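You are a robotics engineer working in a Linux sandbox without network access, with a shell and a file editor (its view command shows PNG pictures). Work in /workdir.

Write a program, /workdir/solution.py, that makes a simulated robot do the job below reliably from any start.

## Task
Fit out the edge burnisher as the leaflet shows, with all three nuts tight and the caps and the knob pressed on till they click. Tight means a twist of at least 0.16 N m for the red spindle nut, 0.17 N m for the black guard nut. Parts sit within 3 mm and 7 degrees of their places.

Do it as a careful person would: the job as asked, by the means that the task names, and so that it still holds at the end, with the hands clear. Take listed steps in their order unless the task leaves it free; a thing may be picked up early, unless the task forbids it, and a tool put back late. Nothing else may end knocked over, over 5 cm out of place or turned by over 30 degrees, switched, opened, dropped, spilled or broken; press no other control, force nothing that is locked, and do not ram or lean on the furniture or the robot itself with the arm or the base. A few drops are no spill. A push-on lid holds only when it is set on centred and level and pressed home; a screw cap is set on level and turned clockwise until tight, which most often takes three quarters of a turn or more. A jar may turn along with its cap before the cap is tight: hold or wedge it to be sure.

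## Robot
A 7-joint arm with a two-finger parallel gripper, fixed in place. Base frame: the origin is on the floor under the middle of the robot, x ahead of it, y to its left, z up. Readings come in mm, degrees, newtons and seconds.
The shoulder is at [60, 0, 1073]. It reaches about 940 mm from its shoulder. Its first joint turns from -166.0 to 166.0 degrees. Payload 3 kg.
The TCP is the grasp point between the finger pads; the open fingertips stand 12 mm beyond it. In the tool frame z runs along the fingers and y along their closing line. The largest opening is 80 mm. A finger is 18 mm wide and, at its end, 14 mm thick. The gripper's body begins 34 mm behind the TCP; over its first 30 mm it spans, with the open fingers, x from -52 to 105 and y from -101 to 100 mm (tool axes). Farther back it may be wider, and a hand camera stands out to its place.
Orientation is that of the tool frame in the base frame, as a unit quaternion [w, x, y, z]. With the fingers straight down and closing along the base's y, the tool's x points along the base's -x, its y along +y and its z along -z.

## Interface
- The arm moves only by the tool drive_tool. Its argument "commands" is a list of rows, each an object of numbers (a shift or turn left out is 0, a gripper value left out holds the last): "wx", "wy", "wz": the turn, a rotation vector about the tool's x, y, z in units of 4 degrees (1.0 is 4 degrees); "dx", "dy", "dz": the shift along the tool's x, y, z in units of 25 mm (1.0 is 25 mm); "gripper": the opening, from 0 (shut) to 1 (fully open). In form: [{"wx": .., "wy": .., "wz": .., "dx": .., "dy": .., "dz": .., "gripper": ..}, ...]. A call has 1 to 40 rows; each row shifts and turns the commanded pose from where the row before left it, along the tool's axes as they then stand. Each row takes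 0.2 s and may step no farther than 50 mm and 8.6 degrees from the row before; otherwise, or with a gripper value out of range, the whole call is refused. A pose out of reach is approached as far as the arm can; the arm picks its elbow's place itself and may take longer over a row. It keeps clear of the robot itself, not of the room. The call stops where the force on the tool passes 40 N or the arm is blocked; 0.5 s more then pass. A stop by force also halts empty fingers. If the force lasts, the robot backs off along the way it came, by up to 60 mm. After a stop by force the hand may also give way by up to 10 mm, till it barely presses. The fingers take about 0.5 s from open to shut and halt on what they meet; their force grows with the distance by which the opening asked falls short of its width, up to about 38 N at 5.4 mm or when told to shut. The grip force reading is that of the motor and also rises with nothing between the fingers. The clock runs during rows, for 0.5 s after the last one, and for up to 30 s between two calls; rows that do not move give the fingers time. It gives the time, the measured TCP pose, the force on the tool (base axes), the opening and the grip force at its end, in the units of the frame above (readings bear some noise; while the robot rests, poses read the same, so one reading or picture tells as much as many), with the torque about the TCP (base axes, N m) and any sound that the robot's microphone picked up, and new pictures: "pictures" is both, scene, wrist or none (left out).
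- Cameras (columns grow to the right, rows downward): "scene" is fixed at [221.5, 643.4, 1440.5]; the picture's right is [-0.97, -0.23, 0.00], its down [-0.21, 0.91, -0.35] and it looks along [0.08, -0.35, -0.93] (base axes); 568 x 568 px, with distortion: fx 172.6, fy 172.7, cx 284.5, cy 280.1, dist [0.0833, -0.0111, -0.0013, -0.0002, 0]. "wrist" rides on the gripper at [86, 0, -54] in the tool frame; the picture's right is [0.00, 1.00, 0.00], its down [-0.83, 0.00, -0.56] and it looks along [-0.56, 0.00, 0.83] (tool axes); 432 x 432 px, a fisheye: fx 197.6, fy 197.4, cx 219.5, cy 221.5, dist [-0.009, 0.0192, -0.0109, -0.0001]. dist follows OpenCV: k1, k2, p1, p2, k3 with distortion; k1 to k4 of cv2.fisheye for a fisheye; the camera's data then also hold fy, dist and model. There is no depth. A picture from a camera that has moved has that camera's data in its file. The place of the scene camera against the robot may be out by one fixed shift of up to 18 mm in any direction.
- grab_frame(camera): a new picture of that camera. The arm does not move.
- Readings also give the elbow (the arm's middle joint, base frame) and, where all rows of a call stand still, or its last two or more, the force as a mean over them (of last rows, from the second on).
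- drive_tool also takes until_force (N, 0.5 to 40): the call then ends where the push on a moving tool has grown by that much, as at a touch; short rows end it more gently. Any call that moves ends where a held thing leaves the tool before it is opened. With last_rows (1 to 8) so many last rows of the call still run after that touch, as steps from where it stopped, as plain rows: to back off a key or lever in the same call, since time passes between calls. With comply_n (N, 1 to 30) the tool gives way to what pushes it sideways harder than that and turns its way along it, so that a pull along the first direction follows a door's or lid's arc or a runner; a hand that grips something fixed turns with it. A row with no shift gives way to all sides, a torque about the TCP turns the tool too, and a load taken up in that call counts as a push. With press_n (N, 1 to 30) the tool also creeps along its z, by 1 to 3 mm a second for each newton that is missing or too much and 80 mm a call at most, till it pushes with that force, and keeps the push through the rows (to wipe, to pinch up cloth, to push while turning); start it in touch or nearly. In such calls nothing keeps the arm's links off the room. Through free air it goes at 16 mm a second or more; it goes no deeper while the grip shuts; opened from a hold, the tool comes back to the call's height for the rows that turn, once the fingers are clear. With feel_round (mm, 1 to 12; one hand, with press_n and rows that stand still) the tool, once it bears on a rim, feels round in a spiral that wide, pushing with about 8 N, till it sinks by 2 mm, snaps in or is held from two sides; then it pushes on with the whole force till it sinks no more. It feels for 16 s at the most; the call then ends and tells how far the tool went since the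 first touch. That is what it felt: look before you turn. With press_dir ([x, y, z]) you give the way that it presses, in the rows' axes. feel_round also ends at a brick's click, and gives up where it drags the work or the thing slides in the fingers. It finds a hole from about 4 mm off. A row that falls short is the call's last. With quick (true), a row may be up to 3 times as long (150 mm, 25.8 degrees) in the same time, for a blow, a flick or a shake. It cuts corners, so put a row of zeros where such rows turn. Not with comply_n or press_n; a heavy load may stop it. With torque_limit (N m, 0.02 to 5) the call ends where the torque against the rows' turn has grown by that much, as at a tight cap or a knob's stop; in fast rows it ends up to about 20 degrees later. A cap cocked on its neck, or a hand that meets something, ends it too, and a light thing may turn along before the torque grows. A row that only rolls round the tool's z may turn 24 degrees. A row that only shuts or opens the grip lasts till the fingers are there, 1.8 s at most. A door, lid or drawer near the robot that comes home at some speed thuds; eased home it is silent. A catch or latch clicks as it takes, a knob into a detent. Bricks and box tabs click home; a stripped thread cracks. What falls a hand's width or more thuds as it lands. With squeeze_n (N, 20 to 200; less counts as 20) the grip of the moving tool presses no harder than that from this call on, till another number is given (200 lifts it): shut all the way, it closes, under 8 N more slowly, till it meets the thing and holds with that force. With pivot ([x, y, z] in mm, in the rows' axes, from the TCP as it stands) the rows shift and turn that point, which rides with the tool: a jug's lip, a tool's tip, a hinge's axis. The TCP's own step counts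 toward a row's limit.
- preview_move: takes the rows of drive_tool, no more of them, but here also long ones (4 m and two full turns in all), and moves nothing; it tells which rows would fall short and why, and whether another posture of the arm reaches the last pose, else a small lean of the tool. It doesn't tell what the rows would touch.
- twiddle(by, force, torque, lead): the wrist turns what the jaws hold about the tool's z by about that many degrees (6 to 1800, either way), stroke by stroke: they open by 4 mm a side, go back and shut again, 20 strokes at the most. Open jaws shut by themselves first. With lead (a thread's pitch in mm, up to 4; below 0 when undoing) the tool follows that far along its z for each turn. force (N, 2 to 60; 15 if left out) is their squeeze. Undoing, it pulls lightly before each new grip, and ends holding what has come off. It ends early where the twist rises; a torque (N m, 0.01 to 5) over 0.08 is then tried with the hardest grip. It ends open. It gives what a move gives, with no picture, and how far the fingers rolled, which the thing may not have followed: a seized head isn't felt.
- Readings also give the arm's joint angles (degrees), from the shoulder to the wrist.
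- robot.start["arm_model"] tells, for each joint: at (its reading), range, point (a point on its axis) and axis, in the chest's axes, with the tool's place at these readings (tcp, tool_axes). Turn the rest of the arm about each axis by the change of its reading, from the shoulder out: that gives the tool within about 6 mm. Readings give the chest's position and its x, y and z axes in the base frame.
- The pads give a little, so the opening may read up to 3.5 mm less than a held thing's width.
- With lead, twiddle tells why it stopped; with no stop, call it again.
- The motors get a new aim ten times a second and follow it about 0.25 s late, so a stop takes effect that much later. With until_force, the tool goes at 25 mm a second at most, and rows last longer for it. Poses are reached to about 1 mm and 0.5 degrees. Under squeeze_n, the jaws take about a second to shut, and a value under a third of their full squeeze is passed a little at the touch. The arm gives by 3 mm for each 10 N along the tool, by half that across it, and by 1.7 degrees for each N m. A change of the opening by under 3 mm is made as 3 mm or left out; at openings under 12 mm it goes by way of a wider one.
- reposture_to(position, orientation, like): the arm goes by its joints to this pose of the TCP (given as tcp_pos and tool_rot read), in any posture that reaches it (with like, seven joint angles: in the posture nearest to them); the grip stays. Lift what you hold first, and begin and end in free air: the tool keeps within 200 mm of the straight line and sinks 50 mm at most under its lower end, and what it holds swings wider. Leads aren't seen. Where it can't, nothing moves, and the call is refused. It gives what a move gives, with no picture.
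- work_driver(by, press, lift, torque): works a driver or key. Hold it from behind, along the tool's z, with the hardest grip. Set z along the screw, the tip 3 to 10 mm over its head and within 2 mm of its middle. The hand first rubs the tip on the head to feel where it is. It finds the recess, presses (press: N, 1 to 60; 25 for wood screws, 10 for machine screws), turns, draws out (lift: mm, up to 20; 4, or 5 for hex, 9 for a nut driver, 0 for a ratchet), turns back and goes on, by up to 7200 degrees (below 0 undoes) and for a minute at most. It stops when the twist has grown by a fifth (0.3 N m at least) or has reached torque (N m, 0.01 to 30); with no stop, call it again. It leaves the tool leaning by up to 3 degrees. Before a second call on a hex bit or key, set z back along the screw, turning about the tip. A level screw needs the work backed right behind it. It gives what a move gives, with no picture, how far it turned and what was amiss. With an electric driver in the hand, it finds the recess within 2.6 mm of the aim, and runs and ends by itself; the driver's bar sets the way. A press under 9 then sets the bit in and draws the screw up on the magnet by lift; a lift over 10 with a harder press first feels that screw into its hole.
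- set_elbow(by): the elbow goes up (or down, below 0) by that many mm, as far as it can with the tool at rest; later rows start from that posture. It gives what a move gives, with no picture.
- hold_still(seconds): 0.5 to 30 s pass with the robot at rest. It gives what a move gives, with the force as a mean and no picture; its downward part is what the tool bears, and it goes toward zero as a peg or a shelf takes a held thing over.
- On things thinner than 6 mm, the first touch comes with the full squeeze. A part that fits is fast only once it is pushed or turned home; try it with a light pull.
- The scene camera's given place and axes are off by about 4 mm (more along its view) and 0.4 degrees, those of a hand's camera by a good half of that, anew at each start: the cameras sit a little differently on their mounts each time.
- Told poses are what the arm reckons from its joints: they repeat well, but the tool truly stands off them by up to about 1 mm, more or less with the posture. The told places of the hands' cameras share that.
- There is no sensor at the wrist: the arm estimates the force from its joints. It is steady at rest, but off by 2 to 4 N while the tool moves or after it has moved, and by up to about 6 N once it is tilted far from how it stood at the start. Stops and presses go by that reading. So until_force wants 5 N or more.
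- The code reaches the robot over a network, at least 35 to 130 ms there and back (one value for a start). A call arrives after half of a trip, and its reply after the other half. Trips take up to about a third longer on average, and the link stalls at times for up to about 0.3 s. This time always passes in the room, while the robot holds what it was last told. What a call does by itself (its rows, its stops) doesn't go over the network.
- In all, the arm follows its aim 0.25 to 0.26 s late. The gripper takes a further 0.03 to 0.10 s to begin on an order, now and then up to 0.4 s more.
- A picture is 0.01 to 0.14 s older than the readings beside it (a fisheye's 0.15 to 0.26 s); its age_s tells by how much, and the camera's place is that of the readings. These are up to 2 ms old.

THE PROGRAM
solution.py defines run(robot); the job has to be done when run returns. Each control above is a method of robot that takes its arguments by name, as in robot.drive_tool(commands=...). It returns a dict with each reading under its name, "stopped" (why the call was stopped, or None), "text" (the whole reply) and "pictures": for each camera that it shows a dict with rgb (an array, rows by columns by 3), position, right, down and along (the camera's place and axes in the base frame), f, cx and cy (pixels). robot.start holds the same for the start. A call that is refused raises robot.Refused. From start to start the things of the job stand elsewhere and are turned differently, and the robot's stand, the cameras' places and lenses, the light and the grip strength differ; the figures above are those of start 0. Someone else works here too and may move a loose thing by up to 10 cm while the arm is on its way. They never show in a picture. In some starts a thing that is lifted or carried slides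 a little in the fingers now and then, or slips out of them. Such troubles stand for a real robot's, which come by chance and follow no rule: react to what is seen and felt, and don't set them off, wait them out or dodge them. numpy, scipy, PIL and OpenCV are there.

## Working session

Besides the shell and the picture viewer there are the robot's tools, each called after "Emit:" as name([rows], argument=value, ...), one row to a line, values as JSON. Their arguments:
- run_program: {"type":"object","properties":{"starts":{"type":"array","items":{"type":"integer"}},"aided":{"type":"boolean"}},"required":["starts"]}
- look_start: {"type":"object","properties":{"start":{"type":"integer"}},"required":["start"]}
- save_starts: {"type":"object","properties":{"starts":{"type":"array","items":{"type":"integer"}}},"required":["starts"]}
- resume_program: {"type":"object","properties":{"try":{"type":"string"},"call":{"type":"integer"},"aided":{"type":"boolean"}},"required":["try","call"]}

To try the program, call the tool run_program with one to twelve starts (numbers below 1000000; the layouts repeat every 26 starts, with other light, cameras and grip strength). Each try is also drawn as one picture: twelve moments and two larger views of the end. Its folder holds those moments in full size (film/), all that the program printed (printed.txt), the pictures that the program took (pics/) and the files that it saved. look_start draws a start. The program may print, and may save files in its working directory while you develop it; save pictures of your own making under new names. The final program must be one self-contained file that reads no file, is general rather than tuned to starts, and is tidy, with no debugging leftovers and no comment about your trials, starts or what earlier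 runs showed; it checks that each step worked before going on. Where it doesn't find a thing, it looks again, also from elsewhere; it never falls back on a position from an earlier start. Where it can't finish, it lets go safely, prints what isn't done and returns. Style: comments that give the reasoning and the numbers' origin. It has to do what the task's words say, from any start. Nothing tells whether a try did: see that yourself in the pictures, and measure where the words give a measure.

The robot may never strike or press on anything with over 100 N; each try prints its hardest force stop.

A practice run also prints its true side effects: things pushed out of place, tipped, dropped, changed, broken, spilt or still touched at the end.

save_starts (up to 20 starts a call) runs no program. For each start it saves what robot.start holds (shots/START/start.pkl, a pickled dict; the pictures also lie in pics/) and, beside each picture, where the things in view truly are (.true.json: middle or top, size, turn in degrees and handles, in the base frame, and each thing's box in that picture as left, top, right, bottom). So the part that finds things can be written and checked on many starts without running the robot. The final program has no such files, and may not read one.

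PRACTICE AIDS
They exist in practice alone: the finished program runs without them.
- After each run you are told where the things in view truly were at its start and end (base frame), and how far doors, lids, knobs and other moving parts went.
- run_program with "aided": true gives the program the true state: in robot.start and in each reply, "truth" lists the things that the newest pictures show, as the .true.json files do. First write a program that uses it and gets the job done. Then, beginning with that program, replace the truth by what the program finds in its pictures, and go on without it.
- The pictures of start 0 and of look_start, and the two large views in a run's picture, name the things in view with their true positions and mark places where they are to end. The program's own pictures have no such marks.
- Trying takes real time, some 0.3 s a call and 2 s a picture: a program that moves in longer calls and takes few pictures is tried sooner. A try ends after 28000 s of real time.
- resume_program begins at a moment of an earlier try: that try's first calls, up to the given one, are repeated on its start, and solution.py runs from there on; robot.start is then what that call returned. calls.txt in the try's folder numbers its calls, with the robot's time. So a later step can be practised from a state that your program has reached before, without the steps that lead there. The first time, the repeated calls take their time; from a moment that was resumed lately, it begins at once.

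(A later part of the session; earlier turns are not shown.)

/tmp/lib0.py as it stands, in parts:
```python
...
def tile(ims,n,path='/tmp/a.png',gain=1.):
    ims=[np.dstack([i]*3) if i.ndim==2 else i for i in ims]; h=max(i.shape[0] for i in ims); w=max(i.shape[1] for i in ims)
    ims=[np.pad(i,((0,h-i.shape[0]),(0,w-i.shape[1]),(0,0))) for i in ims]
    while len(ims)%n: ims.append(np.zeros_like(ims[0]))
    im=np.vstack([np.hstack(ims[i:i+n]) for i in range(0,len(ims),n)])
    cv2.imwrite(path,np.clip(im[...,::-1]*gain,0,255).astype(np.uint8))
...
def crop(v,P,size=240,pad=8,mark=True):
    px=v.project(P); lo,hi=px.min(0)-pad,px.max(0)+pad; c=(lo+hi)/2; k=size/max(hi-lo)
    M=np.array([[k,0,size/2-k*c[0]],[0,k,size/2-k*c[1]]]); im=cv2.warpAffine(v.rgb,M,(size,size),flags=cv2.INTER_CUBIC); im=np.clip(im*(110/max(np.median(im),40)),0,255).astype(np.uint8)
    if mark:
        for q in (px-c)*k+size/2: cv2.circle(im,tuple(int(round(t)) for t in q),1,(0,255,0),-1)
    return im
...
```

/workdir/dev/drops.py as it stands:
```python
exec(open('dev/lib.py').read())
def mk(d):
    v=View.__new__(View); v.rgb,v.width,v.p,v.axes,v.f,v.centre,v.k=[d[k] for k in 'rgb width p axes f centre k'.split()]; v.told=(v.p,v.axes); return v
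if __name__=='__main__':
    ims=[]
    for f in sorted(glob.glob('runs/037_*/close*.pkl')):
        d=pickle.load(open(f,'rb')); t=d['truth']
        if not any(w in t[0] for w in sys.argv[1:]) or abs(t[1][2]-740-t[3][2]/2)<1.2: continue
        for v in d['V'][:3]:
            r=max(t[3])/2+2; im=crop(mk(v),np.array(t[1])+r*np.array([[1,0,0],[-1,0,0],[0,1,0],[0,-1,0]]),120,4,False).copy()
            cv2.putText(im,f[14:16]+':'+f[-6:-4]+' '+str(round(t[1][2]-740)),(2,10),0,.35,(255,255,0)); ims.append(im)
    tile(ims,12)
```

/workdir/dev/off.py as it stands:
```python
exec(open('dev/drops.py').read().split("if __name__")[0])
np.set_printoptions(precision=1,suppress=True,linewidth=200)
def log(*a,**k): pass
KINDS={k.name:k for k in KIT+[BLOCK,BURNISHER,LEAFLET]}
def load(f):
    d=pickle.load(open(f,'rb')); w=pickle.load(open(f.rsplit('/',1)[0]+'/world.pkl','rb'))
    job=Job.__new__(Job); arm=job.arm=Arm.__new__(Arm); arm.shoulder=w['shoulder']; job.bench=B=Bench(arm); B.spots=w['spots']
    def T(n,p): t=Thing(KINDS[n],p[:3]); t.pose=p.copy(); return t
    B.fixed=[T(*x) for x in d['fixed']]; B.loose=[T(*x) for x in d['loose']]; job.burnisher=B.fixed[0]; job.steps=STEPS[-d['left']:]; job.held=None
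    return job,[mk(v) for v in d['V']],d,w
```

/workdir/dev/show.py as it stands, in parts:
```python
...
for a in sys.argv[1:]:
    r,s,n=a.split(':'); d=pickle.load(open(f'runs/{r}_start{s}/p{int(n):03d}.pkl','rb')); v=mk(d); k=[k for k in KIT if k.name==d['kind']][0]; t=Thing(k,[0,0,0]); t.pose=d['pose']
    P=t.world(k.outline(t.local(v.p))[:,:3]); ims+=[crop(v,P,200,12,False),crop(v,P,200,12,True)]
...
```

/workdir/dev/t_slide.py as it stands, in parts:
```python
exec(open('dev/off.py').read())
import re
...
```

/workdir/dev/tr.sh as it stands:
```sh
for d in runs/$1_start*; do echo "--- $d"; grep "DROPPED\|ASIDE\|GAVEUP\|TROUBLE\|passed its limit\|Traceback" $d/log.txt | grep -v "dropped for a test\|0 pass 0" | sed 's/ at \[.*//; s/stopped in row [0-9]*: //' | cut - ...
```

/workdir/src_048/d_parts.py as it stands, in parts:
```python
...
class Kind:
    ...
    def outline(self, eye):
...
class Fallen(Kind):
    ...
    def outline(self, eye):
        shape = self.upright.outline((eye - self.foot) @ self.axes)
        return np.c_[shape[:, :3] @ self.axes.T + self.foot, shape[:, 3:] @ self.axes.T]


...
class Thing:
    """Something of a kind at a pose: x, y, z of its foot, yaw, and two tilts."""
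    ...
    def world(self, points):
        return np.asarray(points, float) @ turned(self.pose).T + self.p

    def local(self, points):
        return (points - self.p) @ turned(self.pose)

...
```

Emit:
run_program(starts=[68,69,85,91,95,96,97,104,105,106,107,108], aided=true)

```text
start 68: the program ran to its end; ended at 1883 s after 905 calls; force stops 0; side effects: none; picture: runs/049_start68/film.png
truly, at the start (base frame, mm): steel drive collar middle [223.0, 520.0, 745.0], turned -106.0 degrees; white felt wheel middle [4.0, 632.0, 748.0], turned -178.0 degrees; brass wheel spacer middle [308.0, 413.0, 745.0], turned 63.0 degrees; dark wide-groove wheel middle [106.0, 766.0, 751.0], turned -32.0 degrees; pale three-groove wheel middle [113.0, 654.0, 751.0], turned -166.0 degrees; black top flange middle [473.0, 635.0, 744.0], turned -76.0 degrees; grey dust pan middle [307.0, 764.0, 757.0], turned -139.0 degrees; yellow guard middle [767.0, 357.0, 786.0], turned -48.0 degrees; steel guide axle middle [609.0, 24.0, 773.0], turned 62.0 degrees; white guide spool middle [537.0, 610.0, 756.0], turned 116.0 degrees; steel guide axle middle [601.0, 540.0, 773.0], turned -66.0 degrees; white guide spool middle [683.0, 464.0, 756.0], turned -60.0 degrees; brass wax socket middle [587.0, 412.0, 758.0], turned 179.0 degrees; orange wax stick middle [437.0, 236.0, 766.0], turned -55.0 degrees; red spindle nut middle [416.0, 716.0, 747.0], turned 139.0 degrees; black guard nut middle [337.0, 337.0, 747.0], turned 36.0 degrees
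truly, at the end (base frame, mm): white felt wheel middle [391.0, 532.0, 818.0], turned 136.0 degrees; dark wide-groove wheel middle [391.0, 532.0, 847.0], turned -65.0 degrees; pale three-groove wheel middle [391.0, 533.0, 869.0], turned 163.0 degrees; black top flange middle [391.0, 532.0, 884.0], turned -176.0 degrees; grey dust pan middle [358.0, 500.0, 765.0], turned -45.0 degrees; yellow guard middle [427.0, 569.0, 846.0], turned -45.0 degrees; white guide spool middle [411.0, 446.0, 824.0], turned 176.0 degrees; white guide spool middle [305.0, 552.0, 824.0], turned -69.0 degrees; brass wax socket middle [301.0, 618.0, 798.0], turned -112.0 degrees; orange wax stick middle [302.0, 618.0, 810.0], turned -15.0 degrees; red spindle nut middle [391.0, 532.0, 897.0], turned 40.0 degrees; blue axle cap middle [305.0, 552.0, 847.0], turned 75.0 degrees; black guard nut middle [474.0, 520.0, 811.0], turned -104.0 degrees; blue axle cap middle [411.0, 446.0, 847.0], turned 40.0 degrees; black guard nut middle [378.0, 616.0, 811.0], turned 130.0 degrees; grey speed knob middle [477.0, 443.0, 809.0], turned -145.0 degrees

start 69: the program ran to its end; ended at 1739 s after 876 calls; force stops 0; side effects: none; picture: runs/049_start69/film.png
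truly, at the start (base frame, mm): steel drive collar middle [400.0, 313.0, 745.0], turned -54.0 degrees; white felt wheel middle [505.0, 614.0, 748.0], turned 118.0 degrees; brass wheel spacer middle [272.0, 385.0, 745.0], turned 29.0 degrees; dark wide-groove wheel middle [121.0, 577.0, 751.0], turned 18.0 degrees; pale three-groove wheel middle [361.0, 379.0, 751.0], turned -18.0 degrees; black top flange middle [667.0, 490.0, 744.0], turned -175.0 degrees; grey dust pan middle [342.0, 728.0, 757.0], turned -107.0 degrees; yellow guard middle [708.0, 380.0, 786.0], turned -107.0 degrees; steel guide axle middle [638.0, 448.0, 773.0], turned -123.0 degrees; white guide spool middle [941.0, 85.0, 756.0], turned 96.0 degrees; steel guide axle middle [801.0, 242.0, 773.0], turned 174.0 degrees; white guide spool middle [456.0, 220.0, 756.0], turned -74.0 degrees; brass wax socket middle [311.0, 314.0, 758.0], turned -77.0 degrees; orange wax stick middle [764.0, 287.0, 766.0], turned 114.0 degrees; red spindle nut middle [263.0, 465.0, 747.0], turned 97.0 degrees; blue axle cap middle [572.0, 122.0, 746.0], turned 48.0 degrees
truly, at the end (base frame, mm): white felt wheel middle [497.0, 426.0, 818.0], turned 116.0 degrees; dark wide-groove wheel middle [497.0, 426.0, 847.0], turned -22.0 degrees; pale three-groove wheel middle [497.0, 427.0, 869.0], turned -169.0 degrees; black top flange middle [497.0, 426.0, 884.0], turned -176.0 degrees; grey dust pan middle [464.0, 394.0, 765.0], turned -45.0 degrees; yellow guard middle [532.0, 462.0, 846.0], turned -45.0 degrees; white guide spool middle [411.0, 446.0, 824.0], turned 38.0 degrees; white guide spool middle [517.0, 341.0, 824.0], turned -14.0 degrees; brass wax socket middle [407.0, 512.0, 798.0], turned -68.0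 degrees; orange wax stick middle [407.0, 513.0, 810.0], turned 154.0 degrees; red spindle nut middle [497.0, 426.0, 897.0], turned 48.0 degrees; blue axle cap middle [517.0, 340.0, 847.0], turned 78.0 degrees; black guard nut middle [484.0, 510.0, 811.0], turned 123.0 degrees; blue axle cap middle [411.0, 446.0, 847.0], turned -81.0 degrees; black guard nut middle [581.0, 414.0, 811.0], turned 78.0 degrees; grey speed knob middle [583.0, 337.0, 809.0], turned 105.0 degrees

start 85: the program ran to its end; ended at 1844 s after 919 calls; force stops 0; side effects: none; picture: runs/049_start85/film.png
truly, at the start (base frame, mm): steel drive collar middle [462.0, 241.0, 745.0], turned 5.0 degrees; white felt wheel middle [40.0, 717.0, 748.0], turned 162.0 degrees; brass wheel spacer middle [179.0, 472.0, 745.0], turned -117.0 degrees; dark wide-groove wheel middle [450.0, 699.0, 751.0], turned -92.0 degrees; pale three-groove wheel middle [140.0, 697.0, 751.0], turned 169.0 degrees; black top flange middle [343.0, 726.0, 744.0], turned 94.0 degrees; grey dust pan middle [202.0, 553.0, 757.0], turned 42.0 degrees; yellow guard middle [690.0, 441.0, 786.0], turned 163.0 degrees; steel guide axle middle [600.0, 225.0, 780.0], turned -152.0 degrees; white guide spool middle [568.0, 143.0, 756.0], turned 77.0 degrees; steel guide axle middle [833.0, 317.0, 773.0], turned -15.0 degrees; white guide spool middle [502.0, 287.0, 756.0], turned -56.0 degrees; brass wax socket middle [257.0, 382.0, 758.0], turned -59.0 degrees; orange wax stick middle [691.0, 310.0, 766.0], turned -54.0 degrees; red spindle nut middle [567.0, 541.0, 747.0], turned 68.0 degrees; blue axle cap middle [770.0, 164.0, 746.0], turned 170.0 degrees
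truly, at the end (base frame, mm): white felt wheel middle [462.0, 462.0, 818.0], turned 136.0 degrees; dark wide-groove wheel middle [462.0, 462.0, 847.0], turned -45.0 degrees; pale three-groove wheel middle [462.0, 462.0, 869.0], turned 139.0 degrees; black top flange middle [462.0, 462.0, 884.0], turned 74.0 degrees; grey dust pan middle [428.0, 429.0, 765.0], turned -45.0 degrees; yellow guard middle [497.0, 498.0, 846.0], turned -45.0 degrees; white guide spool middle [375.0, 482.0, 824.0], turned -3.0 degrees; white guide spool middle [481.0, 376.0, 824.0], turned 4.0 degrees; brass wax socket middle [372.0, 548.0, 798.0], turned -59.0 degrees; orange wax stick middle [371.0, 548.0, 810.0], turned -24.0 degrees; red spindle nut middle [462.0, 462.0, 897.0], turned 102.0 degrees; blue axle cap middle [375.0, 482.0, 847.0], turned -121.0 degrees; black guard nut middle [449.0, 545.0, 811.0], turned 17.0 degrees; blue axle cap middle [482.0, 376.0, 847.0], turned 135.0 degrees; black guard nut middle [545.0, 449.0, 811.0], turned 43.0 degrees; grey speed knob middle [547.0, 372.0, 809.0], turned -55.0 degrees

start 91: the program ran to its end; ended at 1999 s after 1008 calls; force stops 0; side effects: none; picture: runs/049_start91/film.png
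truly, at the start (base frame, mm): steel drive collar middle [393.0, 386.0, 745.0], turned -39.0 degrees; white felt wheel middle [395.0, 682.0, 748.0], turned -58.0 degrees; brass wheel spacer middle [344.0, 496.0, 745.0], turned 126.0 degrees; dark wide-groove wheel middle [103.0, 715.0, 751.0], turned -63.0 degrees; pale three-groove wheel middle [175.0, 828.0, 751.0], turned 128.0 degrees; black top flange middle [300.0, 536.0, 744.0], turned 50.0 degrees; grey dust pan middle [186.0, 601.0, 757.0], turned 179.0 degrees; yellow guard middle [820.0, 462.0, 786.0], turned -139.0 degrees; steel guide axle middle [780.0, 306.0, 773.0], turned 130.0 degrees; white guide spool middle [432.0, 345.0, 756.0], turned -107.0 degrees; steel guide axle middle [544.0, 332.0, 773.0], turned 173.0 degrees; white guide spool middle [643.0, 95.0, 756.0], turned -143.0 degrees; brass wax socket middle [578.0, 185.0, 758.0], turned -154.0 degrees; orange wax stick middle [649.0, 235.0, 766.0], turned -173.0 degrees; red spindle nut middle [320.0, 399.0, 747.0], turned 168.0 degrees; black guard nut middle [759.0, 69.0, 747.0], turned 107.0 degrees
truly, at the end (base frame, mm): white felt wheel middle [497.0, 497.0, 818.0], turned -111.0 degrees; dark wide-groove wheel middle [497.0, 497.0, 847.0], turned -102.0 degrees; pale three-groove wheel middle [497.0, 497.0, 869.0], turned -11.0 degrees; black top flange middle [497.0, 497.0, 884.0], turned -10.0 degrees; grey dust pan middle [464.0, 464.0, 765.0], turned -45.0 degrees; yellow guard middle [533.0, 532.0, 846.0], turned -45.0 degrees; white guide spool middle [517.0, 411.0, 824.0], turned -38.0 degrees; white guide spool middle [411.0, 517.0, 824.0], turned 147.0 degrees; brass wax socket middle [407.0, 582.0, 798.0], turned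 -114.0 degrees; orange wax stick middle [407.0, 582.0, 810.0], turned -134.0 degrees; red spindle nut middle [497.0, 497.0, 897.0], turned 161.0 degrees; blue axle cap middle [517.0, 411.0, 847.0], turned -38.0 degrees; black guard nut middle [484.0, 581.0, 811.0], turned 163.0 degrees; blue axle cap middle [411.0, 517.0, 847.0], turned -89.0 degrees; black guard nut middle [581.0, 484.0, 811.0], turned -67.0 degrees; grey speed knob middle [583.0, 407.0, 809.0], turned -53.0 degrees

start 95: the program ran to its end; ended at 1965 s after 954 calls; force stops 0; side effects: none; picture: runs/049_start95/film.png
truly, at the start (base frame, mm): steel drive collar middle [400.0, 313.0, 745.0], turned -54.0 degrees; white felt wheel middle [505.0, 614.0, 748.0], turned 118.0 degrees; brass wheel spacer middle [272.0, 385.0, 745.0], turned 29.0 degrees; dark wide-groove wheel middle [121.0, 577.0, 751.0], turned 18.0 degrees; pale three-groove wheel middle [361.0, 379.0, 751.0], turned -18.0 degrees; black top flange middle [667.0, 490.0, 744.0], turned -175.0 degrees; grey dust pan middle [342.0, 728.0, 757.0], turned -107.0 degrees; yellow guard middle [708.0, 380.0, 786.0], turned -107.0 degrees; steel guide axle middle [638.0, 448.0, 773.0], turned -123.0 degrees; white guide spool middle [941.0, 85.0, 756.0], turned 96.0 degrees; steel guide axle middle [801.0, 242.0, 773.0], turned 174.0 degrees; white guide spool middle [456.0, 220.0, 756.0], turned -74.0 degrees; brass wax socket middle [311.0, 314.0, 758.0], turned -77.0 degrees; orange wax stick middle [764.0, 287.0, 766.0], turned 114.0 degrees; red spindle nut middle [263.0, 465.0, 747.0], turned 97.0 degrees; black guard nut middle [766.0, 85.0, 747.0], turned 79.0 degrees
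truly, at the end (base frame, mm): white felt wheel middle [497.0, 427.0, 818.0], turned 109.0 degrees; dark wide-groove wheel middle [497.0, 426.0, 847.0], turned -22.0 degrees; pale three-groove wheel middle [497.0, 426.0, 869.0], turned -168.0 degrees; black top flange middle [497.0, 426.0, 884.0], turned -175.0 degrees; grey dust pan middle [464.0, 394.0, 765.0], turned -45.0 degrees; yellow guard middle [532.0, 462.0, 846.0], turned -45.0 degrees; white guide spool middle [411.0, 446.0, 824.0], turned 26.0 degrees; white guide spool middle [517.0, 340.0, 824.0], turned -14.0 degrees; brass wax socket middle [407.0, 512.0, 798.0], turned -76.0 degrees; orange wax stick middle [407.0, 512.0, 810.0], turned 157.0 degrees; red spindle nut middle [497.0, 426.0, 897.0], turned 49.0 degrees; blue axle cap middle [517.0, 340.0, 847.0], turned 78.0 degrees; black guard nut middle [484.0, 510.0, 811.0], turned 127.0 degrees; blue axle cap middle [411.0, 446.0, 847.0], turned -81.0 degrees; black guard nut middle [581.0, 414.0, 811.0], turned 78.0 degrees; grey speed knob middle [583.0, 337.0, 809.0], turned 116.0 degrees

start 96: the program ran to its end; ended at 1747 s after 839 calls; force stops 0; side effects: none; picture: runs/049_start96/film.png
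truly, at the start (base frame, mm): steel drive collar middle [242.0, 455.0, 745.0], turned 67.0 degrees; white felt wheel middle [50.0, 571.0, 748.0], turned -113.0 degrees; brass wheel spacer middle [292.0, 337.0, 745.0], turned 71.0 degrees; dark wide-groove wheel middle [346.0, 606.0, 751.0], turned -60.0 degrees; pale three-groove wheel middle [133.0, 487.0, 751.0], turned 98.0 degrees; black top flange middle [369.0, 195.0, 744.0], turned 53.0 degrees; grey dust pan middle [209.0, 657.0, 757.0], turned -154.0 degrees; yellow guard middle [544.0, 98.0, 786.0], turned 154.0 degrees; steel guide axle middle [481.0, 217.0, 773.0], turned -177.0 degrees; white guide spool middle [484.0, 539.0, 756.0], turned 126.0 degrees; steel guide axle middle [750.0, -42.0, 773.0], turned 169.0 degrees; white guide spool middle [300.0, 275.0, 756.0], turned -164.0 degrees; brass wax socket middle [665.0, 403.0, 758.0], turned -16.0 degrees; orange wax stick middle [763.0, 168.0, 766.0], turned 172.0 degrees; red spindle nut middle [466.0, 590.0, 747.0], turned 32.0 degrees; blue axle cap middle [819.0, 76.0, 746.0], turned 2.0 degrees
truly, at the end (base frame, mm): white felt wheel middle [462.0, 391.0, 818.0], turned -156.0 degrees; dark wide-groove wheel middle [462.0, 391.0, 847.0], turned -47.0 degrees; pale three-groove wheel middle [462.0, 391.0, 869.0], turned 60.0 degrees; black top flange middle [462.0, 391.0, 884.0], turned 65.0 degrees; grey dust pan middle [429.0, 358.0, 765.0], turned -45.0 degrees; yellow guard middle [498.0, 426.0, 846.0], turned -45.0 degrees; white guide spool middle [375.0, 411.0, 824.0], turned -174.0 degrees; white guide spool middle [481.0, 305.0, 824.0], turned -134.0 degrees; brass wax socket middle [372.0, 477.0, 798.0], turned 24.0 degrees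; orange wax stick middle [372.0, 477.0, 810.0], turned -138.0 degrees; red spindle nut middle [462.0, 391.0, 897.0], turned -125.0 degrees; blue axle cap middle [375.0, 411.0, 847.0], turned 62.0 degrees; black guard nut middle [449.0, 474.0, 811.0], turned -101.0 degrees; blue axle cap middle [481.0, 305.0, 847.0], turned -132.0 degrees; black guard nut middle [545.0, 378.0, 811.0], turned -13.0 degrees; grey speed knob middle [547.0, 301.0, 809.0], turned 83.0 degrees

start 97: the program ran to its end; ended at 1749 s after 875 calls; force stops 0; side effects: none; picture: runs/049_start97/film.png
truly, at the start (base frame, mm): steel drive collar middle [42.0, 663.0, 745.0], turned -179.0 degrees; white felt wheel middle [89.0, 558.0, 748.0], turned 53.0 degrees; brass wheel spacer middle [135.0, 615.0, 745.0], turned -40.0 degrees; dark wide-groove wheel middle [474.0, 581.0, 751.0], turned -81.0 degrees; pale three-groove wheel middle [35.0, 793.0, 751.0], turned -11.0 degrees; black top flange middle [166.0, 470.0, 744.0], turned 81.0 degrees; grey dust pan middle [190.0, 700.0, 757.0], turned 92.0 degrees; yellow guard middle [590.0, 357.0, 786.0], turned -38.0 degrees; steel guide axle middle [689.0, 432.0, 773.0], turned 148.0 degrees; white guide spool middle [516.0, 251.0, 756.0], turned -129.0 degrees; steel guide axle middle [707.0, 367.0, 773.0], turned 0.0 degrees; white guide spool middle [532.0, 74.0, 756.0], turned -110.0 degrees; brass wax socket middle [285.0, 417.0, 758.0], turned -124.0 degrees; orange wax stick middle [326.0, 352.0, 766.0], turned 29.0 degrees; red spindle nut middle [223.0, 404.0, 747.0], turned -129.0 degrees; black guard nut middle [303.0, 285.0, 747.0], turned 20.0 degrees
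truly, at the end (base frame, mm): white felt wheel middle [356.0, 497.0, 818.0], turned 48.0 degrees; dark wide-groove wheel middle [355.0, 497.0, 847.0], turned -23.0 degrees; pale three-groove wheel middle [356.0, 497.0, 869.0], turned -138.0 degrees; black top flange middle [356.0, 497.0, 884.0], turned 120.0 degrees; grey dust pan middle [322.0, 465.0, 765.0], turned -45.0 degrees; yellow guard middle [391.0, 533.0, 846.0], turned -45.0 degrees; white guide spool middle [269.0, 517.0, 824.0], turned -53.0 degrees; white guide spool middle [375.0, 411.0, 824.0], turned -31.0 degrees; brass wax socket middle [266.0, 583.0, 798.0], turned -65.0 degrees; orange wax stick middle [265.0, 583.0, 810.0], turned 59.0 degrees; red spindle nut middle [356.0, 497.0, 897.0], turned -57.0 degrees; blue axle cap middle [375.0, 411.0, 847.0], turned 156.0 degrees; black guard nut middle [439.0, 484.0, 811.0], turned -79.0 degrees; blue axle cap middle [269.0, 517.0, 847.0], turned -158.0 degrees; black guard nut middle [343.0, 581.0, 811.0], turned -150.0 degrees; grey speed knob middle [441.0, 407.0, 809.0], turned -104.0 degrees

start 104: the program ran to its end; ended at 1956 s after 986 calls; force stops 0; side effects: none; picture: runs/049_start104/film.png
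truly, at the start (base frame, mm): steel drive collar middle [521.0, 209.0, 745.0], turned -31.0 degrees; white felt wheel middle [315.0, 477.0, 748.0], turned 31.0 degrees; brass wheel spacer middle [150.0, 783.0, 745.0], turned -28.0 degrees; dark wide-groove wheel middle [400.0, 409.0, 751.0], turned 95.0 degrees; pale three-groove wheel middle [213.0, 500.0, 751.0], turned -117.0 degrees; black top flange middle [380.0, 313.0, 744.0], turned 64.0 degrees; grey dust pan middle [442.0, 687.0, 757.0], turned -47.0 degrees; yellow guard middle [776.0, 376.0, 786.0], turned -41.0 degrees; steel guide axle middle [867.0, 169.0, 773.0], turned -64.0 degrees; white guide spool middle [634.0, 589.0, 756.0], turned -153.0 degrees; steel guide axle middle [642.0, 18.0, 773.0], turned -50.0 degrees; white guide spool middle [595.0, 252.0, 756.0], turned -173.0 degrees; brass wax socket middle [708.0, 20.0, 758.0], turned 76.0 degrees; orange wax stick middle [672.0, 188.0, 766.0], turned 105.0 degrees; red spindle nut middle [300.0, 573.0, 747.0], turned 13.0 degrees; blue axle cap middle [410.0, 276.0, 746.0], turned 175.0 degrees
truly, at the end (base frame, mm): white felt wheel middle [533.0, 462.0, 818.0], turned 47.0 degrees; dark wide-groove wheel middle [533.0, 462.0, 847.0], turned -45.0 degrees; pale three-groove wheel middle [533.0, 462.0, 869.0], turned -146.0 degrees; black top flange middle [533.0, 462.0, 884.0], turned 64.0 degrees; grey dust pan middle [500.0, 428.0, 765.0], turned -45.0 degrees; yellow guard middle [568.0, 498.0, 846.0], turned -45.0 degrees; white guide spool middle [446.0, 481.0, 824.0], turned 128.0 degrees; white guide spool middle [552.0, 375.0, 824.0], turned -114.0 degrees; brass wax socket middle [443.0, 547.0, 798.0], turned 136.0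 degrees; orange wax stick middle [443.0, 547.0, 810.0], turned 145.0 degrees; red spindle nut middle [532.0, 462.0, 897.0], turned -13.0 degrees; blue axle cap middle [552.0, 376.0, 847.0], turned 175.0 degrees; black guard nut middle [520.0, 545.0, 811.0], turned 153.0 degrees; blue axle cap middle [446.0, 481.0, 847.0], turned 160.0 degrees; black guard nut middle [616.0, 449.0, 811.0], turned 119.0 degrees; grey speed knob middle [618.0, 372.0, 809.0], turned -98.0 degrees

start 105: the program ran to its end; ended at 1902 s after 949 calls; force stops 0; side effects: none; picture: runs/049_start105/film.png
truly, at the start (base frame, mm): steel drive collar middle [453.0, 457.0, 745.0], turned -10.0 degrees; white felt wheel middle [387.0, 356.0, 748.0], turned 62.0 degrees; brass wheel spacer middle [414.0, 635.0, 745.0], turned 96.0 degrees; dark wide-groove wheel middle [379.0, 559.0, 751.0], turned -151.0 degrees; pale three-groove wheel middle [429.0, 767.0, 751.0], turned -160.0 degrees; black top flange middle [645.0, 429.0, 744.0], turned 49.0 degrees; grey dust pan middle [528.0, 624.0, 757.0], turned -12.0 degrees; yellow guard middle [733.0, -18.0, 786.0], turned -127.0 degrees; steel guide axle middle [340.0, 274.0, 773.0], turned 93.0 degrees; white guide spool middle [603.0, -161.0, 756.0], turned 15.0 degrees; steel guide axle middle [471.0, -116.0, 773.0], turned -104.0 degrees; white guide spool middle [432.0, 50.0, 756.0], turned -121.0 degrees; brass wax socket middle [626.0, -77.0, 758.0], turned 126.0 degrees; orange wax stick middle [341.0, 77.0, 766.0], turned 45.0 degrees; red spindle nut middle [700.0, 577.0, 747.0], turned 95.0 degrees; blue axle cap middle [615.0, 47.0, 746.0], turned -43.0 degrees
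truly, at the end (base frame, mm): white felt wheel middle [553.0, 250.0, 818.0], turned 102.0 degrees; dark wide-groove wheel middle [553.0, 250.0, 847.0], turned 170.0 degrees; pale three-groove wheel middle [553.0, 250.0, 869.0], turned 28.0 degrees; black top flange middle [553.0, 250.0, 884.0], turned 34.0 degrees; grey dust pan middle [506.0, 250.0, 765.0], turned -90.0 degrees; yellow guard middle [603.0, 250.0, 846.0], turned -90.0 degrees; white guide spool middle [506.0, 324.0, 824.0], turned 65.0 degrees; white guide spool middle [506.0, 175.0, 824.0], turned -81.0 degrees; brass wax socket middle [550.0, 374.0, 798.0], turned 155.0 degrees; orange wax stick middle [550.0, 373.0, 810.0], turned 68.0 degrees; red spindle nut middle [553.0, 250.0, 897.0], turned -52.0 degrees; blue axle cap middle [506.0, 325.0, 847.0], turned 108.0 degrees; black guard nut middle [603.0, 318.0, 811.0], turned -107.0 degrees; blue axle cap middle [506.0, 175.0, 847.0], turned -158.0 degrees; black guard nut middle [603.0, 182.0, 811.0], turned -46.0 degrees; grey speed knob middle [550.0, 126.0, 809.0], turned -137.0 degrees

start 106: the program ran to its end; ended at 1854 s after 913 calls; force stops 0; side effects: none; picture: runs/049_start106/film.png
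truly, at the start (base frame, mm): steel drive collar middle [345.0, -49.0, 745.0], turned -72.0 degrees; white felt wheel middle [379.0, 338.0, 748.0], turned 145.0 degrees; brass wheel spacer middle [380.0, 28.0, 745.0], turned 26.0 degrees; dark wide-groove wheel middle [340.0, 452.0, 751.0], turned 45.0 degrees; pale three-groove wheel middle [366.0, 582.0, 751.0], turned 147.0 degrees; black top flange middle [613.0, 277.0, 744.0], turned 82.0 degrees; grey dust pan middle [498.0, 423.0, 757.0], turned 153.0 degrees; yellow guard middle [609.0, -163.0, 786.0], turned 52.0 degrees; steel guide axle middle [680.0, 52.0, 773.0], turned -15.0 degrees; white guide spool middle [482.0, -456.0, 756.0], turned 6.0 degrees; steel guide axle middle [304.0, 96.0, 773.0], turned -74.0 degrees; white guide spool middle [540.0, -383.0, 756.0], turned 11.0 degrees; brass wax socket middle [329.0, 169.0, 758.0], turned -31.0 degrees; orange wax stick middle [292.0, -327.0, 766.0], turned 13.0 degrees; red spindle nut middle [385.0, 127.0, 747.0], turned -43.0 degrees; blue axle cap middle [396.0, -102.0, 746.0], turned -82.0 degrees
truly, at the end (base frame, mm): white felt wheel middle [503.0, 100.0, 818.0], turned 113.0 degrees; dark wide-groove wheel middle [503.0, 100.0, 847.0], turned 16.0 degrees; pale three-groove wheel middle [503.0, 100.0, 869.0], turned 94.0 degrees; black top flange middle [503.0, 100.0, 884.0], turned 141.0 degrees; grey dust pan middle [456.0, 99.0, 765.0], turned -90.0 degrees; yellow guard middle [553.0, 101.0, 846.0], turned -90.0 degrees; white guide spool middle [456.0, 175.0, 824.0], turned 85.0 degrees; white guide spool middle [456.0, 25.0, 824.0], turned 90.0 degrees; brass wax socket middle [500.0, 224.0, 798.0], turned -26.0 degrees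; orange wax stick middle [500.0, 224.0, 810.0], turned 93.0 degrees; red spindle nut middle [503.0, 100.0, 897.0], turned -164.0 degrees; blue axle cap middle [456.0, 175.0, 847.0], turned -22.0 degrees; black guard nut middle [553.0, 168.0, 811.0], turned 83.0 degrees; blue axle cap middle [456.0, 25.0, 847.0], turned -2.0 degrees; black guard nut middle [553.0, 32.0, 811.0], turned 86.0 degrees; grey speed knob middle [500.0, -24.0, 809.0], turned 122.0 degrees

start 107: the program ran to its end; ended at 2962 s after 1497 calls; force stops 0; side effects: none; picture: runs/049_start107/film.png
truly, at the start (base frame, mm): steel drive collar middle [780.0, 244.0, 745.0], turned 113.0 degrees; white felt wheel middle [468.0, 534.0, 748.0], turned -145.0 degrees; brass wheel spacer middle [536.0, 182.0, 745.0], turned -119.0 degrees; dark wide-groove wheel middle [523.0, 262.0, 751.0], turned 145.0 degrees; pale three-groove wheel middle [723.0, 569.0, 751.0], turned -154.0 degrees; black top flange middle [528.0, 352.0, 744.0], turned -40.0 degrees; grey dust pan middle [702.0, 400.0, 757.0], turned 96.0 degrees; yellow guard middle [847.0, -294.0, 786.0], turned 107.0 degrees; steel guide axle middle [607.0, -342.0, 773.0], turned -95.0 degrees; white guide spool middle [451.0, 77.0, 756.0], turned 9.0 degrees; steel guide axle middle [757.0, 135.0, 773.0], turned 42.0 degrees; white guide spool middle [489.0, -82.0, 756.0], turned 174.0 degrees; brass wax socket middle [445.0, -297.0, 758.0], turned -11.0 degrees; orange wax stick middle [791.0, 12.0, 766.0], turned -102.0 degrees; red spindle nut middle [549.0, 415.0, 747.0], turned 33.0 degrees; blue axle cap middle [506.0, 41.0, 746.0], turned 152.0 degrees
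truly, at the end (base frame, mm): white felt wheel middle [653.0, 100.0, 818.0], turned 169.0 degrees; dark wide-groove wheel middle [653.0, 100.0, 847.0], turned -109.0 degrees; pale three-groove wheel middle [653.0, 100.0, 869.0], turned 36.0 degrees; black top flange middle [653.0, 100.0, 884.0], turned -70.0 degrees; grey dust pan middle [606.0, 100.0, 765.0], turned -90.0 degrees; yellow guard middle [703.0, 100.0, 846.0], turned -90.0 degrees; white guide spool middle [606.0, 175.0, 824.0], turned -110.0 degrees; white guide spool middle [606.0, 25.0, 824.0], turned -126.0 degrees; brass wax socket middle [650.0, 224.0, 798.0], turned 48.0 degrees; orange wax stick middle [650.0, 225.0, 810.0], turned -42.0 degrees; red spindle nut middle [653.0, 100.0, 897.0], turned -4.0 degrees; blue axle cap middle [606.0, 25.0, 847.0], turned -178.0 degrees; black guard nut middle [703.0, 32.0, 811.0], turned 176.0 degrees; blue axle cap middle [606.0, 175.0, 847.0], turned 150.0 degrees; black guard nut middle [703.0, 168.0, 811.0], turned 78.0 degrees; grey speed knob middle [650.0, -24.0, 809.0], turned 121.0 degrees

start 108: the program ran to its end; ended at 2533 s after 1225 calls; force stops 0; side effects: none; picture: runs/049_start108/film.png
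truly, at the start (base frame, mm): steel drive collar middle [468.0, 160.0, 745.0], turned -151.0 degrees; white felt wheel middle [460.0, 370.0, 748.0], turned 122.0 degrees; brass wheel spacer middle [515.0, 484.0, 745.0], turned 173.0 degrees; dark wide-groove wheel middle [646.0, 342.0, 751.0], turned 169.0 degrees; pale three-groove wheel middle [560.0, 333.0, 751.0], turned 27.0 degrees; black top flange middle [464.0, -18.0, 744.0], turned 124.0 degrees; grey dust pan middle [736.0, 458.0, 757.0], turned -73.0 degrees; yellow guard middle [756.0, -199.0, 786.0], turned 173.0 degrees; steel guide axle middle [397.0, -357.0, 773.0], turned 135.0 degrees; white guide spool middle [767.0, 86.0, 756.0], turned 48.0 degrees; steel guide axle middle [548.0, -257.0, 773.0], turned 150.0 degrees; white guide spool middle [726.0, -71.0, 756.0], turned 125.0 degrees; brass wax socket middle [419.0, 231.0, 758.0], turned 57.0 degrees; orange wax stick middle [556.0, -385.0, 766.0], turned 43.0 degrees; red spindle nut middle [784.0, 301.0, 747.0], turned 84.0 degrees; black guard nut middle [775.0, -135.0, 747.0], turned -135.0 degrees
truly, at the end (base frame, mm): white felt wheel middle [603.0, 100.0, 818.0], turned 45.0 degrees; dark wide-groove wheel middle [603.0, 100.0, 847.0], turned 170.0 degrees; pale three-groove wheel middle [603.0, 100.0, 869.0], turned 138.0 degrees; black top flange middle [603.0, 100.0, 884.0], turned -176.0 degrees; grey dust pan middle [556.0, 100.0, 765.0], turned -90.0 degrees; yellow guard middle [654.0, 99.0, 846.0], turned -90.0 degrees; white guide spool middle [556.0, 25.0, 824.0], turned -42.0 degrees; white guide spool middle [556.0, 175.0, 824.0], turned 51.0 degrees; brass wax socket middle [600.0, 224.0, 798.0], turned 47.0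 degrees; orange wax stick middle [600.0, 224.0, 810.0], turned 103.0 degrees; red spindle nut middle [603.0, 100.0, 897.0], turned 107.0 degrees; blue axle cap middle [556.0, 175.0, 847.0], turned -157.0 degrees; black guard nut middle [653.0, 168.0, 811.0], turned -2.0 degrees; blue axle cap middle [556.0, 25.0, 847.0], turned -90.0 degrees; black guard nut middle [653.0, 32.0, 811.0], turned -29.0 degrees; grey speed knob middle [600.0, -24.0, 809.0], turned -12.0 degrees
```

```bash
cd /workdir; sh dev/tr.sh 049 | cut -c1-200; cat runs/049_*/printed.txt | head; grep -h "check.*w 6\.\|check.*w 7.[0-2]" runs/049_*/log.txt
```

```text
--- runs/049_start104
c62  TROUBLE dust pan: the guide spool has been moved
--- runs/049_start105
c575  TROUBLE guide axle: the guide axle is not where it was
c842  TROUBLE speed knob: the speed knob is not seen on its seat
--- runs/049_start106
c204  TROUBLE dark wheel: the held thing left the tool
--- runs/049_start107
c132  TROUBLE felt wheel: the held thing left the tool
c853  TROUBLE speed knob: the speed knob has been moved
c1027  TROUBLE speed knob: the held thing left the tool
c1109  TROUBLE speed knob: the speed knob does not go on
c1195  TROUBLE speed knob: the held thing left the tool
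c1282  TROUBLE speed knob: the speed knob does not go on
--- runs/049_start108
c64  TROUBLE dust pan: the held thing left the tool
c140  TROUBLE dust pan: the pan does not go in
c421  TROUBLE felt wheel: the held thing left the tool
c967  TROUBLE guide spool: the guide spool has been moved
--- runs/049_start68
--- runs/049_start69
c125  TROUBLE drive collar: the drive collar has been moved
--- runs/049_start85
c179  TROUBLE dark wheel: the dark wheel has been moved
c279  TROUBLE top flange: the hand met something over the top flange
--- runs/049_start91
c237  TROUBLE pale wheel: the pale wheel has been moved
--- runs/049_start95
c178  TROUBLE spacer: the held thing left the tool
c861  TROUBLE wax socket: the wax socket is not where it was
--- runs/049_start96
--- runs/049_start97
1465 c668 p065 check  w 7.00 ERR [0.5 -1.2 0.3]
1491 c664 p066 check  w 6.70 ERR [0.1 -0.5 -1.5]
```

```bash
cd /workdir; grep -B12 -A14 "c842  TROUBLE" runs/049_start105/log.txt | cut -c1-200; echo; grep -B6 -A6 "c279  TROUBLE" runs/049_start85/log.txt | cut -c1-200; echo; sed -n '/c853  TROUBLE/,/c1420/p' runs/049_start107/log.txt | grep -v "NEW\|==\|survey" | cut -c1-170 | head -90
```

```text
1677 c809 p089 look speed knob share 0.33 colour 0.16 moved [-0.95 0.37 0 0 0 0]
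1681 c813 p090 near 0.23 0.05
1687 c816 p091 grip z 740.40 w 26.20 lean 0 score 17.07 12.50
1694 c820 p092 check  w 26.20
1694 c820  deck [-0.34 -0.39 0.39] -0.01
1695 c821  aim [-0.21 -0.01 13.79]
1697 c822  down True [-0.21 0.09 1.09] F [-1.3 0.3 1.9]
1717 c837  press 15 lean 0 z -1.06 [] F [-5.2 -0.5 15]
1720 c838  press 22 lean 0 z -1.26 [] F [-7.7 -1.2 21.7]
1720 c839  heard: snap
1722 c839  press 30 lean 0 z -2.46 ['heard: snap'] F [-9.6 -1.3 29]
1725 c842 p093 height 0.00 0.05 0.17
1725 c842  TROUBLE speed knob: the speed knob is not seen on its seat at [549.8 125.4 859.2] [60 0.06] [-0.8 16.1 14.3 136.3 -8.2 28.4 -39.8]
1725 c842  == speed knob
1775 c880  survey
1775 c880  new speed knob 90 False [636 146.48 740 -94.25 0 0]
1793 c886  reading 2 [((0.14), 0, 1, 326), ((0.14), 0, 1, 337), ((0.13), 0, 1, 146)]
1793 c886 p094 closer 0.14
1793 c886  new speed knob 90 False [632.08 286.19 740 266.79 0 0]
1810 c892  reading 2 [((0.17), 0, 1, 2), ((0.16), 0, 1, 182), ((0.15), 0, 1, 0)]
1810 c892 p095 closer 0.17
1810 c892  new speed knob 90 False [636 146.48 740 -94.25 0 0]
1826 c898  reading 2 [((0.16), 0, 1, 266), ((0.15), 0, 1, -25), ((0.14), 0, 1, 337)]
1826 c898 p096 closer 0.16
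1826 c898  resurvey ['speed knob']
1831 c901 p097 height 0.00 0.17 0.13
1831 c901  == wax socket

460 c267  felt [0.8 -1.42 61.92]
461 c268  down False [0.73 -1.49 61.92] F [-0.9 -0.7 1]
464 c271 p032 height 0.00 0.49 0.24 ERR [-0.6 0.7 -0.1]
464 c271  == top flange
470 c274 p033 look top flange share 0.85 colour 0.14 moved [-0.01 -0.4 0 0 0 0] ERR [-0.3 0.4 0.4]
475 c278 p034 near 0.70 0.13 ERR [-0.3 0.4 0.4]
478 c279  TROUBLE top flange: the hand met something over the top flange at [342.72 726.45 753.6] [-244.87 -0.02] [70.3 70.3 -2.9 53 3.2 56.7 -47.5]
478 c279  == top flange
531 c317  survey
531 c317  new top flange 0 True [343 726.87 740 -44.91 0 0]
550 c323  reading 2 [((0.57), 1, 0, 0), ((0.26), 0, 1, 265), ((0.26), 0, 1, 38)]
550 c323 p035 closer 0.57 ERR [-0.5 0.6 0.4]
550 c323  resurvey 

1799 c853  TROUBLE speed knob: the speed knob has been moved at [424.09 -21.06 814.06] [40.12 0.16] [-6.9 6 3.1 161.7 -2.2 12.7 -42]
1843 c885  new speed knob 0 True [491.55 28.99 740 -90.01 0 0]
1865 c891  reading 2 [((0.2), 0, 1, 184), ((0.2), 0, 0, 0), ((0.19), 0, 1, 4)]
1865 c891 p092 closer 0.20
1865 c891  ASIDE speed knob 90 pass 0 [0 0.22 1.5] lean 0 17.34 [70.25 -162.67 -60]
1874 c894 p093 look speed knob share 0.22 colour 0.18 moved [0.63 -1.3 0 1.83 0 0]
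1878 c898 p094 near 0.18 0.19
1884 c901 p095 grip z 739.70 w 27.10 lean 0 score 17.34 17.43
1894 c905  set [490.98 -40.08 739.6]
1901 c910 p096 look speed knob share 0.18 colour 0.28 moved [1.84 0.95 0 -4.26 0 0]
1905 c914 p097 near 0.07 0.11
1911 c917 p098 grip z 739.72 w 27.10 lean -20 score 15.11 16.44
1912 c918  route [-5.38 -0.81] [-5.76 430.75 781.03 50.5 -19.88] [-14.3 485.75 784.43 -105.7 51.16]
1928 c923  stand -20 [-120 51.16] 8.57 w 27.10
1948 c933  reading 2 [((0.15), 0, 1, 266), ((0.14), 0, 1, 143), ((0.11), 0, 0, 0)]
1948 c933 p099 closer 0.15
1993 c965  new speed knob 90 True [519.79 -147.73 740 -90.01 0 0]
2012 c971  reading 2 [((0.37), 0, 2, 0), ((0.29), 0, 0, 0), ((0.26), 0, 1, -2)]
2012 c971 p100 closer 0.37
2020 c974 p101 look speed knob share 0.27 colour 0.21 moved [0.42 -1.28 0 0 0 0]
2025 c978 p102 near 0.36 0.35
2030 c981 p103 grip z 739.39 w 26.40 lean -30 score 18.50 16.99
2032 c982  route [-2.49 5] [-18.01 482.98 783.34 97.98 -30.1] [-7.93 434.86 784.46 -102.07 50.58]
2048 c987  stand -30 [-110 50.58] 0.04 w 26.40
2068 c997  reading 2 [((0.25), 0, 1, 356), ((0.24), 0, 1, -2), ((0.22), 0, 1, 4)]
2068 c997 p104 closer 0.25
2068 c997  ASIDE speed knob 90 pass 0 [0 5.82 1.5] lean 0 17.61 [156.4 -156.99 -60]
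2077 c1000 p105 look speed knob share 0.32 colour 0.19 moved [0.43 -0.27 0 3.43 0 0]
2081 c1004 p106 near 0.21 0.13
2087 c1007 p107 grip z 740.52 w 27.10 lean 0 score 17.61 17.65
2100 c1013  set [490.88 -59.7 740.42]
2112 c1018 p108 look speed knob share 0.38 colour 0.69 moved [-0.55 1.26 0 0.5 0 0]
2116 c1022 p109 near 0.38 1.36
2122 c1025 p110 grip z 740.03 w 26.80 lean -26 score 8.58 18.07
2123 c1027  STOPPED drive_tool stopped in row 4: the held thing left the tool; the commanded pose is now the measured one
2124 c1027  TROUBLE speed knob: stopped in row 4: the held thing left the tool at [495.8 -61.1 859.7] [-203.25 -25.77] [-26.8 16.2 16.6 130.4 1.7 59.2 -167.7]
2175 c1064  new speed knob 90 True [452.22 -70.12 740 -90.01 0 0]
2195 c1070  reading 2 [((0.36), 0, 0, 0), ((0.35), 0, 2, 0), ((0.3), 0, 1, 176)]
2195 c1070 p111 closer 0.36
2204 c1073 p112 look speed knob share 0.32 colour 0.40 moved [-0.54 0.74 0 0 0 0]
2208 c1077 p113 near 0.23 0.26
2214 c1080 p114 grip z 740.78 w 27.30 lean 0 score 16.56 12.50
2220 c1084 p115 check  w 27.30
2220 c1084  deck [0.59 -0.27 0.04] -0.03
2228 c1091  aim [0.68 0.35 14.18]
2229 c1092  down True [0.38 0.15 10.58] F [1.1 -1.4 1.5]
2229 c1093  TEXT tcp_pos: [648.0, -25.0, 823.0] | contact_force: [1.2, -4.7, 9.7] | mean force: [1.37, -0.54, 8.59] | wrist_torque: [0.04, 0.17, 0.18] | gripper_width: 27
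2246 c1093  felt [0.85 -1.46 8.38]
2248 c1094  down True [-0.63 -1.64 8.48] F [2.8 -1.3 0.4]
2252 c1098 p116 check  w 27.30
2252 c1098  deck [0.83 -0.61 -0.07] -0.04
2260 c1105  aim [-0.32 -0.48 14.4]
2262 c1106  down True [-0.32 -0.38 8.5] F [2.4 -0.5 3.1]
2262 c1107  TEXT tcp_pos: [649.5, -22.9, 822.9] | contact_force: [-0.5, -0.1, 8.7] | mean force: [1.29, -0.52, 8.7] | wrist_torque: [0.05, 0.15, 0.17] | gripper_width: 27
2278 c1107  felt [-1.43 0.21 8.3]
2280 c1108  down True [-1.25 0.3 8.3] F [0.9 -1.3 2.1]
2281 c1109  TROUBLE speed knob: the speed knob does not go on at [649.5 -22.9 832.9] [78.72 0.16] [-5.7 28 3.4 118.5 -2.9 33.7 -80]
2292 c1114  set [552.64 -122.51 738.23]
2334 c1146  new speed knob 90 True [551.22 -122.68 740 -90.01 0 0]
2358 c1156  reading 2 [((0.34), 0, 2, 0), ((0.3), 0, 0, 0), ((0.23), 0, 1, 330)]
2358 c1156 p117 closer 0.34
2363 c1159 p118 height 0.00 0.02 2.13
2370 c1162 p119 look speed knob share 0.25 colour 0.09 moved [0.23 -1.5 0 0 0 0]
2375 c1166 p120 near 0.34 0.16
2380 c1169 p121 grip z 739.55 w 27.30 lean -30 score 18.50 16.08
2395 c1175  stand -30 [-70 50.58] 0.13 w 26.60
2414 c1183  reading 2 [((0.32), 0, 1, 3), ((0.29), 0, 1, 356), ((0.27), 0, 1, -1)]
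2414 c1183 p122 closer 0.32
2414 c1183  ASIDE speed knob 90 pass 0 [0 0.22 1.5] lean 0 16.87 [176.06 -186.27 -60]
2422 c1186 p123 look speed knob share 0.40 colour 0.32 moved [-1.59 -1.33 0 -1.93 0 0]
2426 c1190 p124 near 0.37 0.48
2432 c1193 p125 grip z 740.40 w 16.90 lean 0 score 16.87 17.06
2433 c1195  STOPPED drive_tool stopped in row 16: the held thing left the tool; the commanded pose is now the measured one
2437 c1195  TROUBLE speed knob: stopped in row 16: the held thing left the tool at [468.8 -79.8 792.8] [-244.52 0.13] [-37 16.9 20.7 151.1 -24.9 14.1 -108.4]
2488 c1232  new speed knob 90 True [420.58 -50.67 740 -90.01 0 0]
2510 c1240  reading 2 [((0.37), 0, 0, 0), ((0.29), 0, 2, 0), ((0.22), 0, 1, 245)]
2510 c1240 p126 closer 0.37
2516 c1243 p127 height 0.00 0.01 2.14
2523 c1246 p128 look speed knob share 0.32 colour 0.46 moved [0.39 0.51 0 0 0 0]
2527 c1250 p129 near 0.19 0.27
2533 c1253 p130 grip z 740.70 w 27.30 lean 0 score 15.61 12.50
2538 c1257 p131 check  w 27.30
2538 c1257  deck [0.55 -0.48 -0.1] -0.02
2546 c1264  aim [0.44 -0.26 13.55]
2548 c1265  down True [0.64 -0.36 11.35] F [2.1 0 1.6]
2548 c1266  TEXT tcp_pos: [650.3, -24.5, 822.9] | contact_force: [-0.1, 0.8, 8.8] | mean force: [1.21, -1.4, 8.72] | wrist_torque: [-0.05, 0.28, 0.01] | gripper_width: 27
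2565 c1266  felt [0.51 0.92 8.85]
2566 c1267  down True [1.2 0.06 8.85] F [1.6 -0.7 0.5]
2570 c1271 p132 check  w 27.30
2570 c1271  deck [0.4 -0.47 0.05] -0.02
```

```bash
cd /workdir; cat > /tmp/v.py <<'E'
exec(open('dev/off.py').read())
ims=[]
for a in sys.argv[1:]:
    r,s,n=a.split(':'); d=pickle.load(open(f'runs/{r}_start{s}/p{int(n):03d}.pkl','rb')); v=mk(d); k=KINDS[d['kind']]; t=Thing(k,[0,0,0]); t.pose=d['pose']
    P=t.world(k.outline(t.local(v.p))[:,:3]); im=crop(v,P,240,12,False).copy(); cv2.putText(im,f'{s}:{n} {d["tag"]}',(2,12),0,.45,(255,255,0)); ims.append(im)
tile(ims,5)
E
dev/py /tmp/v.py 049:107:{90,92,93,99,100,104,111,112,117,122,123,126,128} 049:105:{93,97}; sed -n '/c1282  TROUBLE/,/wax socket/p' runs/049_start107/log.txt | grep  "reading\|stand\|new\|height\|TROU" | cut -c1-170 
```

```text
2599 c1282  TROUBLE speed knob: the speed knob does not go on at [650.4 -23.3 832.9] [80.34 -0.18] [-9 28 6.6 118.5 -5.5 33.6 -79]
2653 c1319  new speed knob 90 True [549.45 -121.08 740 -90.01 0 0]
2677 c1329  reading 2 [((0.37), 0, 2, 0), ((0.26), 0, 0, 0), ((0.22), 0, 1, 343)]
2683 c1332 p134 height 0.00 0.03 2.18
2712 c1348  stand -30 [0 50.58] -0.07 w 27.10
2737 c1360  reading 2 [((0.4), 0, 1, 3), ((0.39), 0, 1, -1), ((0.35), 0, 1, 357)]
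2801 c1394  stand -30 [-50 50.58] -0.05 w 27.10
2824 c1406  reading 2 [((0.4), 1, 0, 0), ((0.33), 0, 2, 0), ((0.23), 0, 1, 4)]
2887 c1447 p150 height 0.00 0.16 0.07
```

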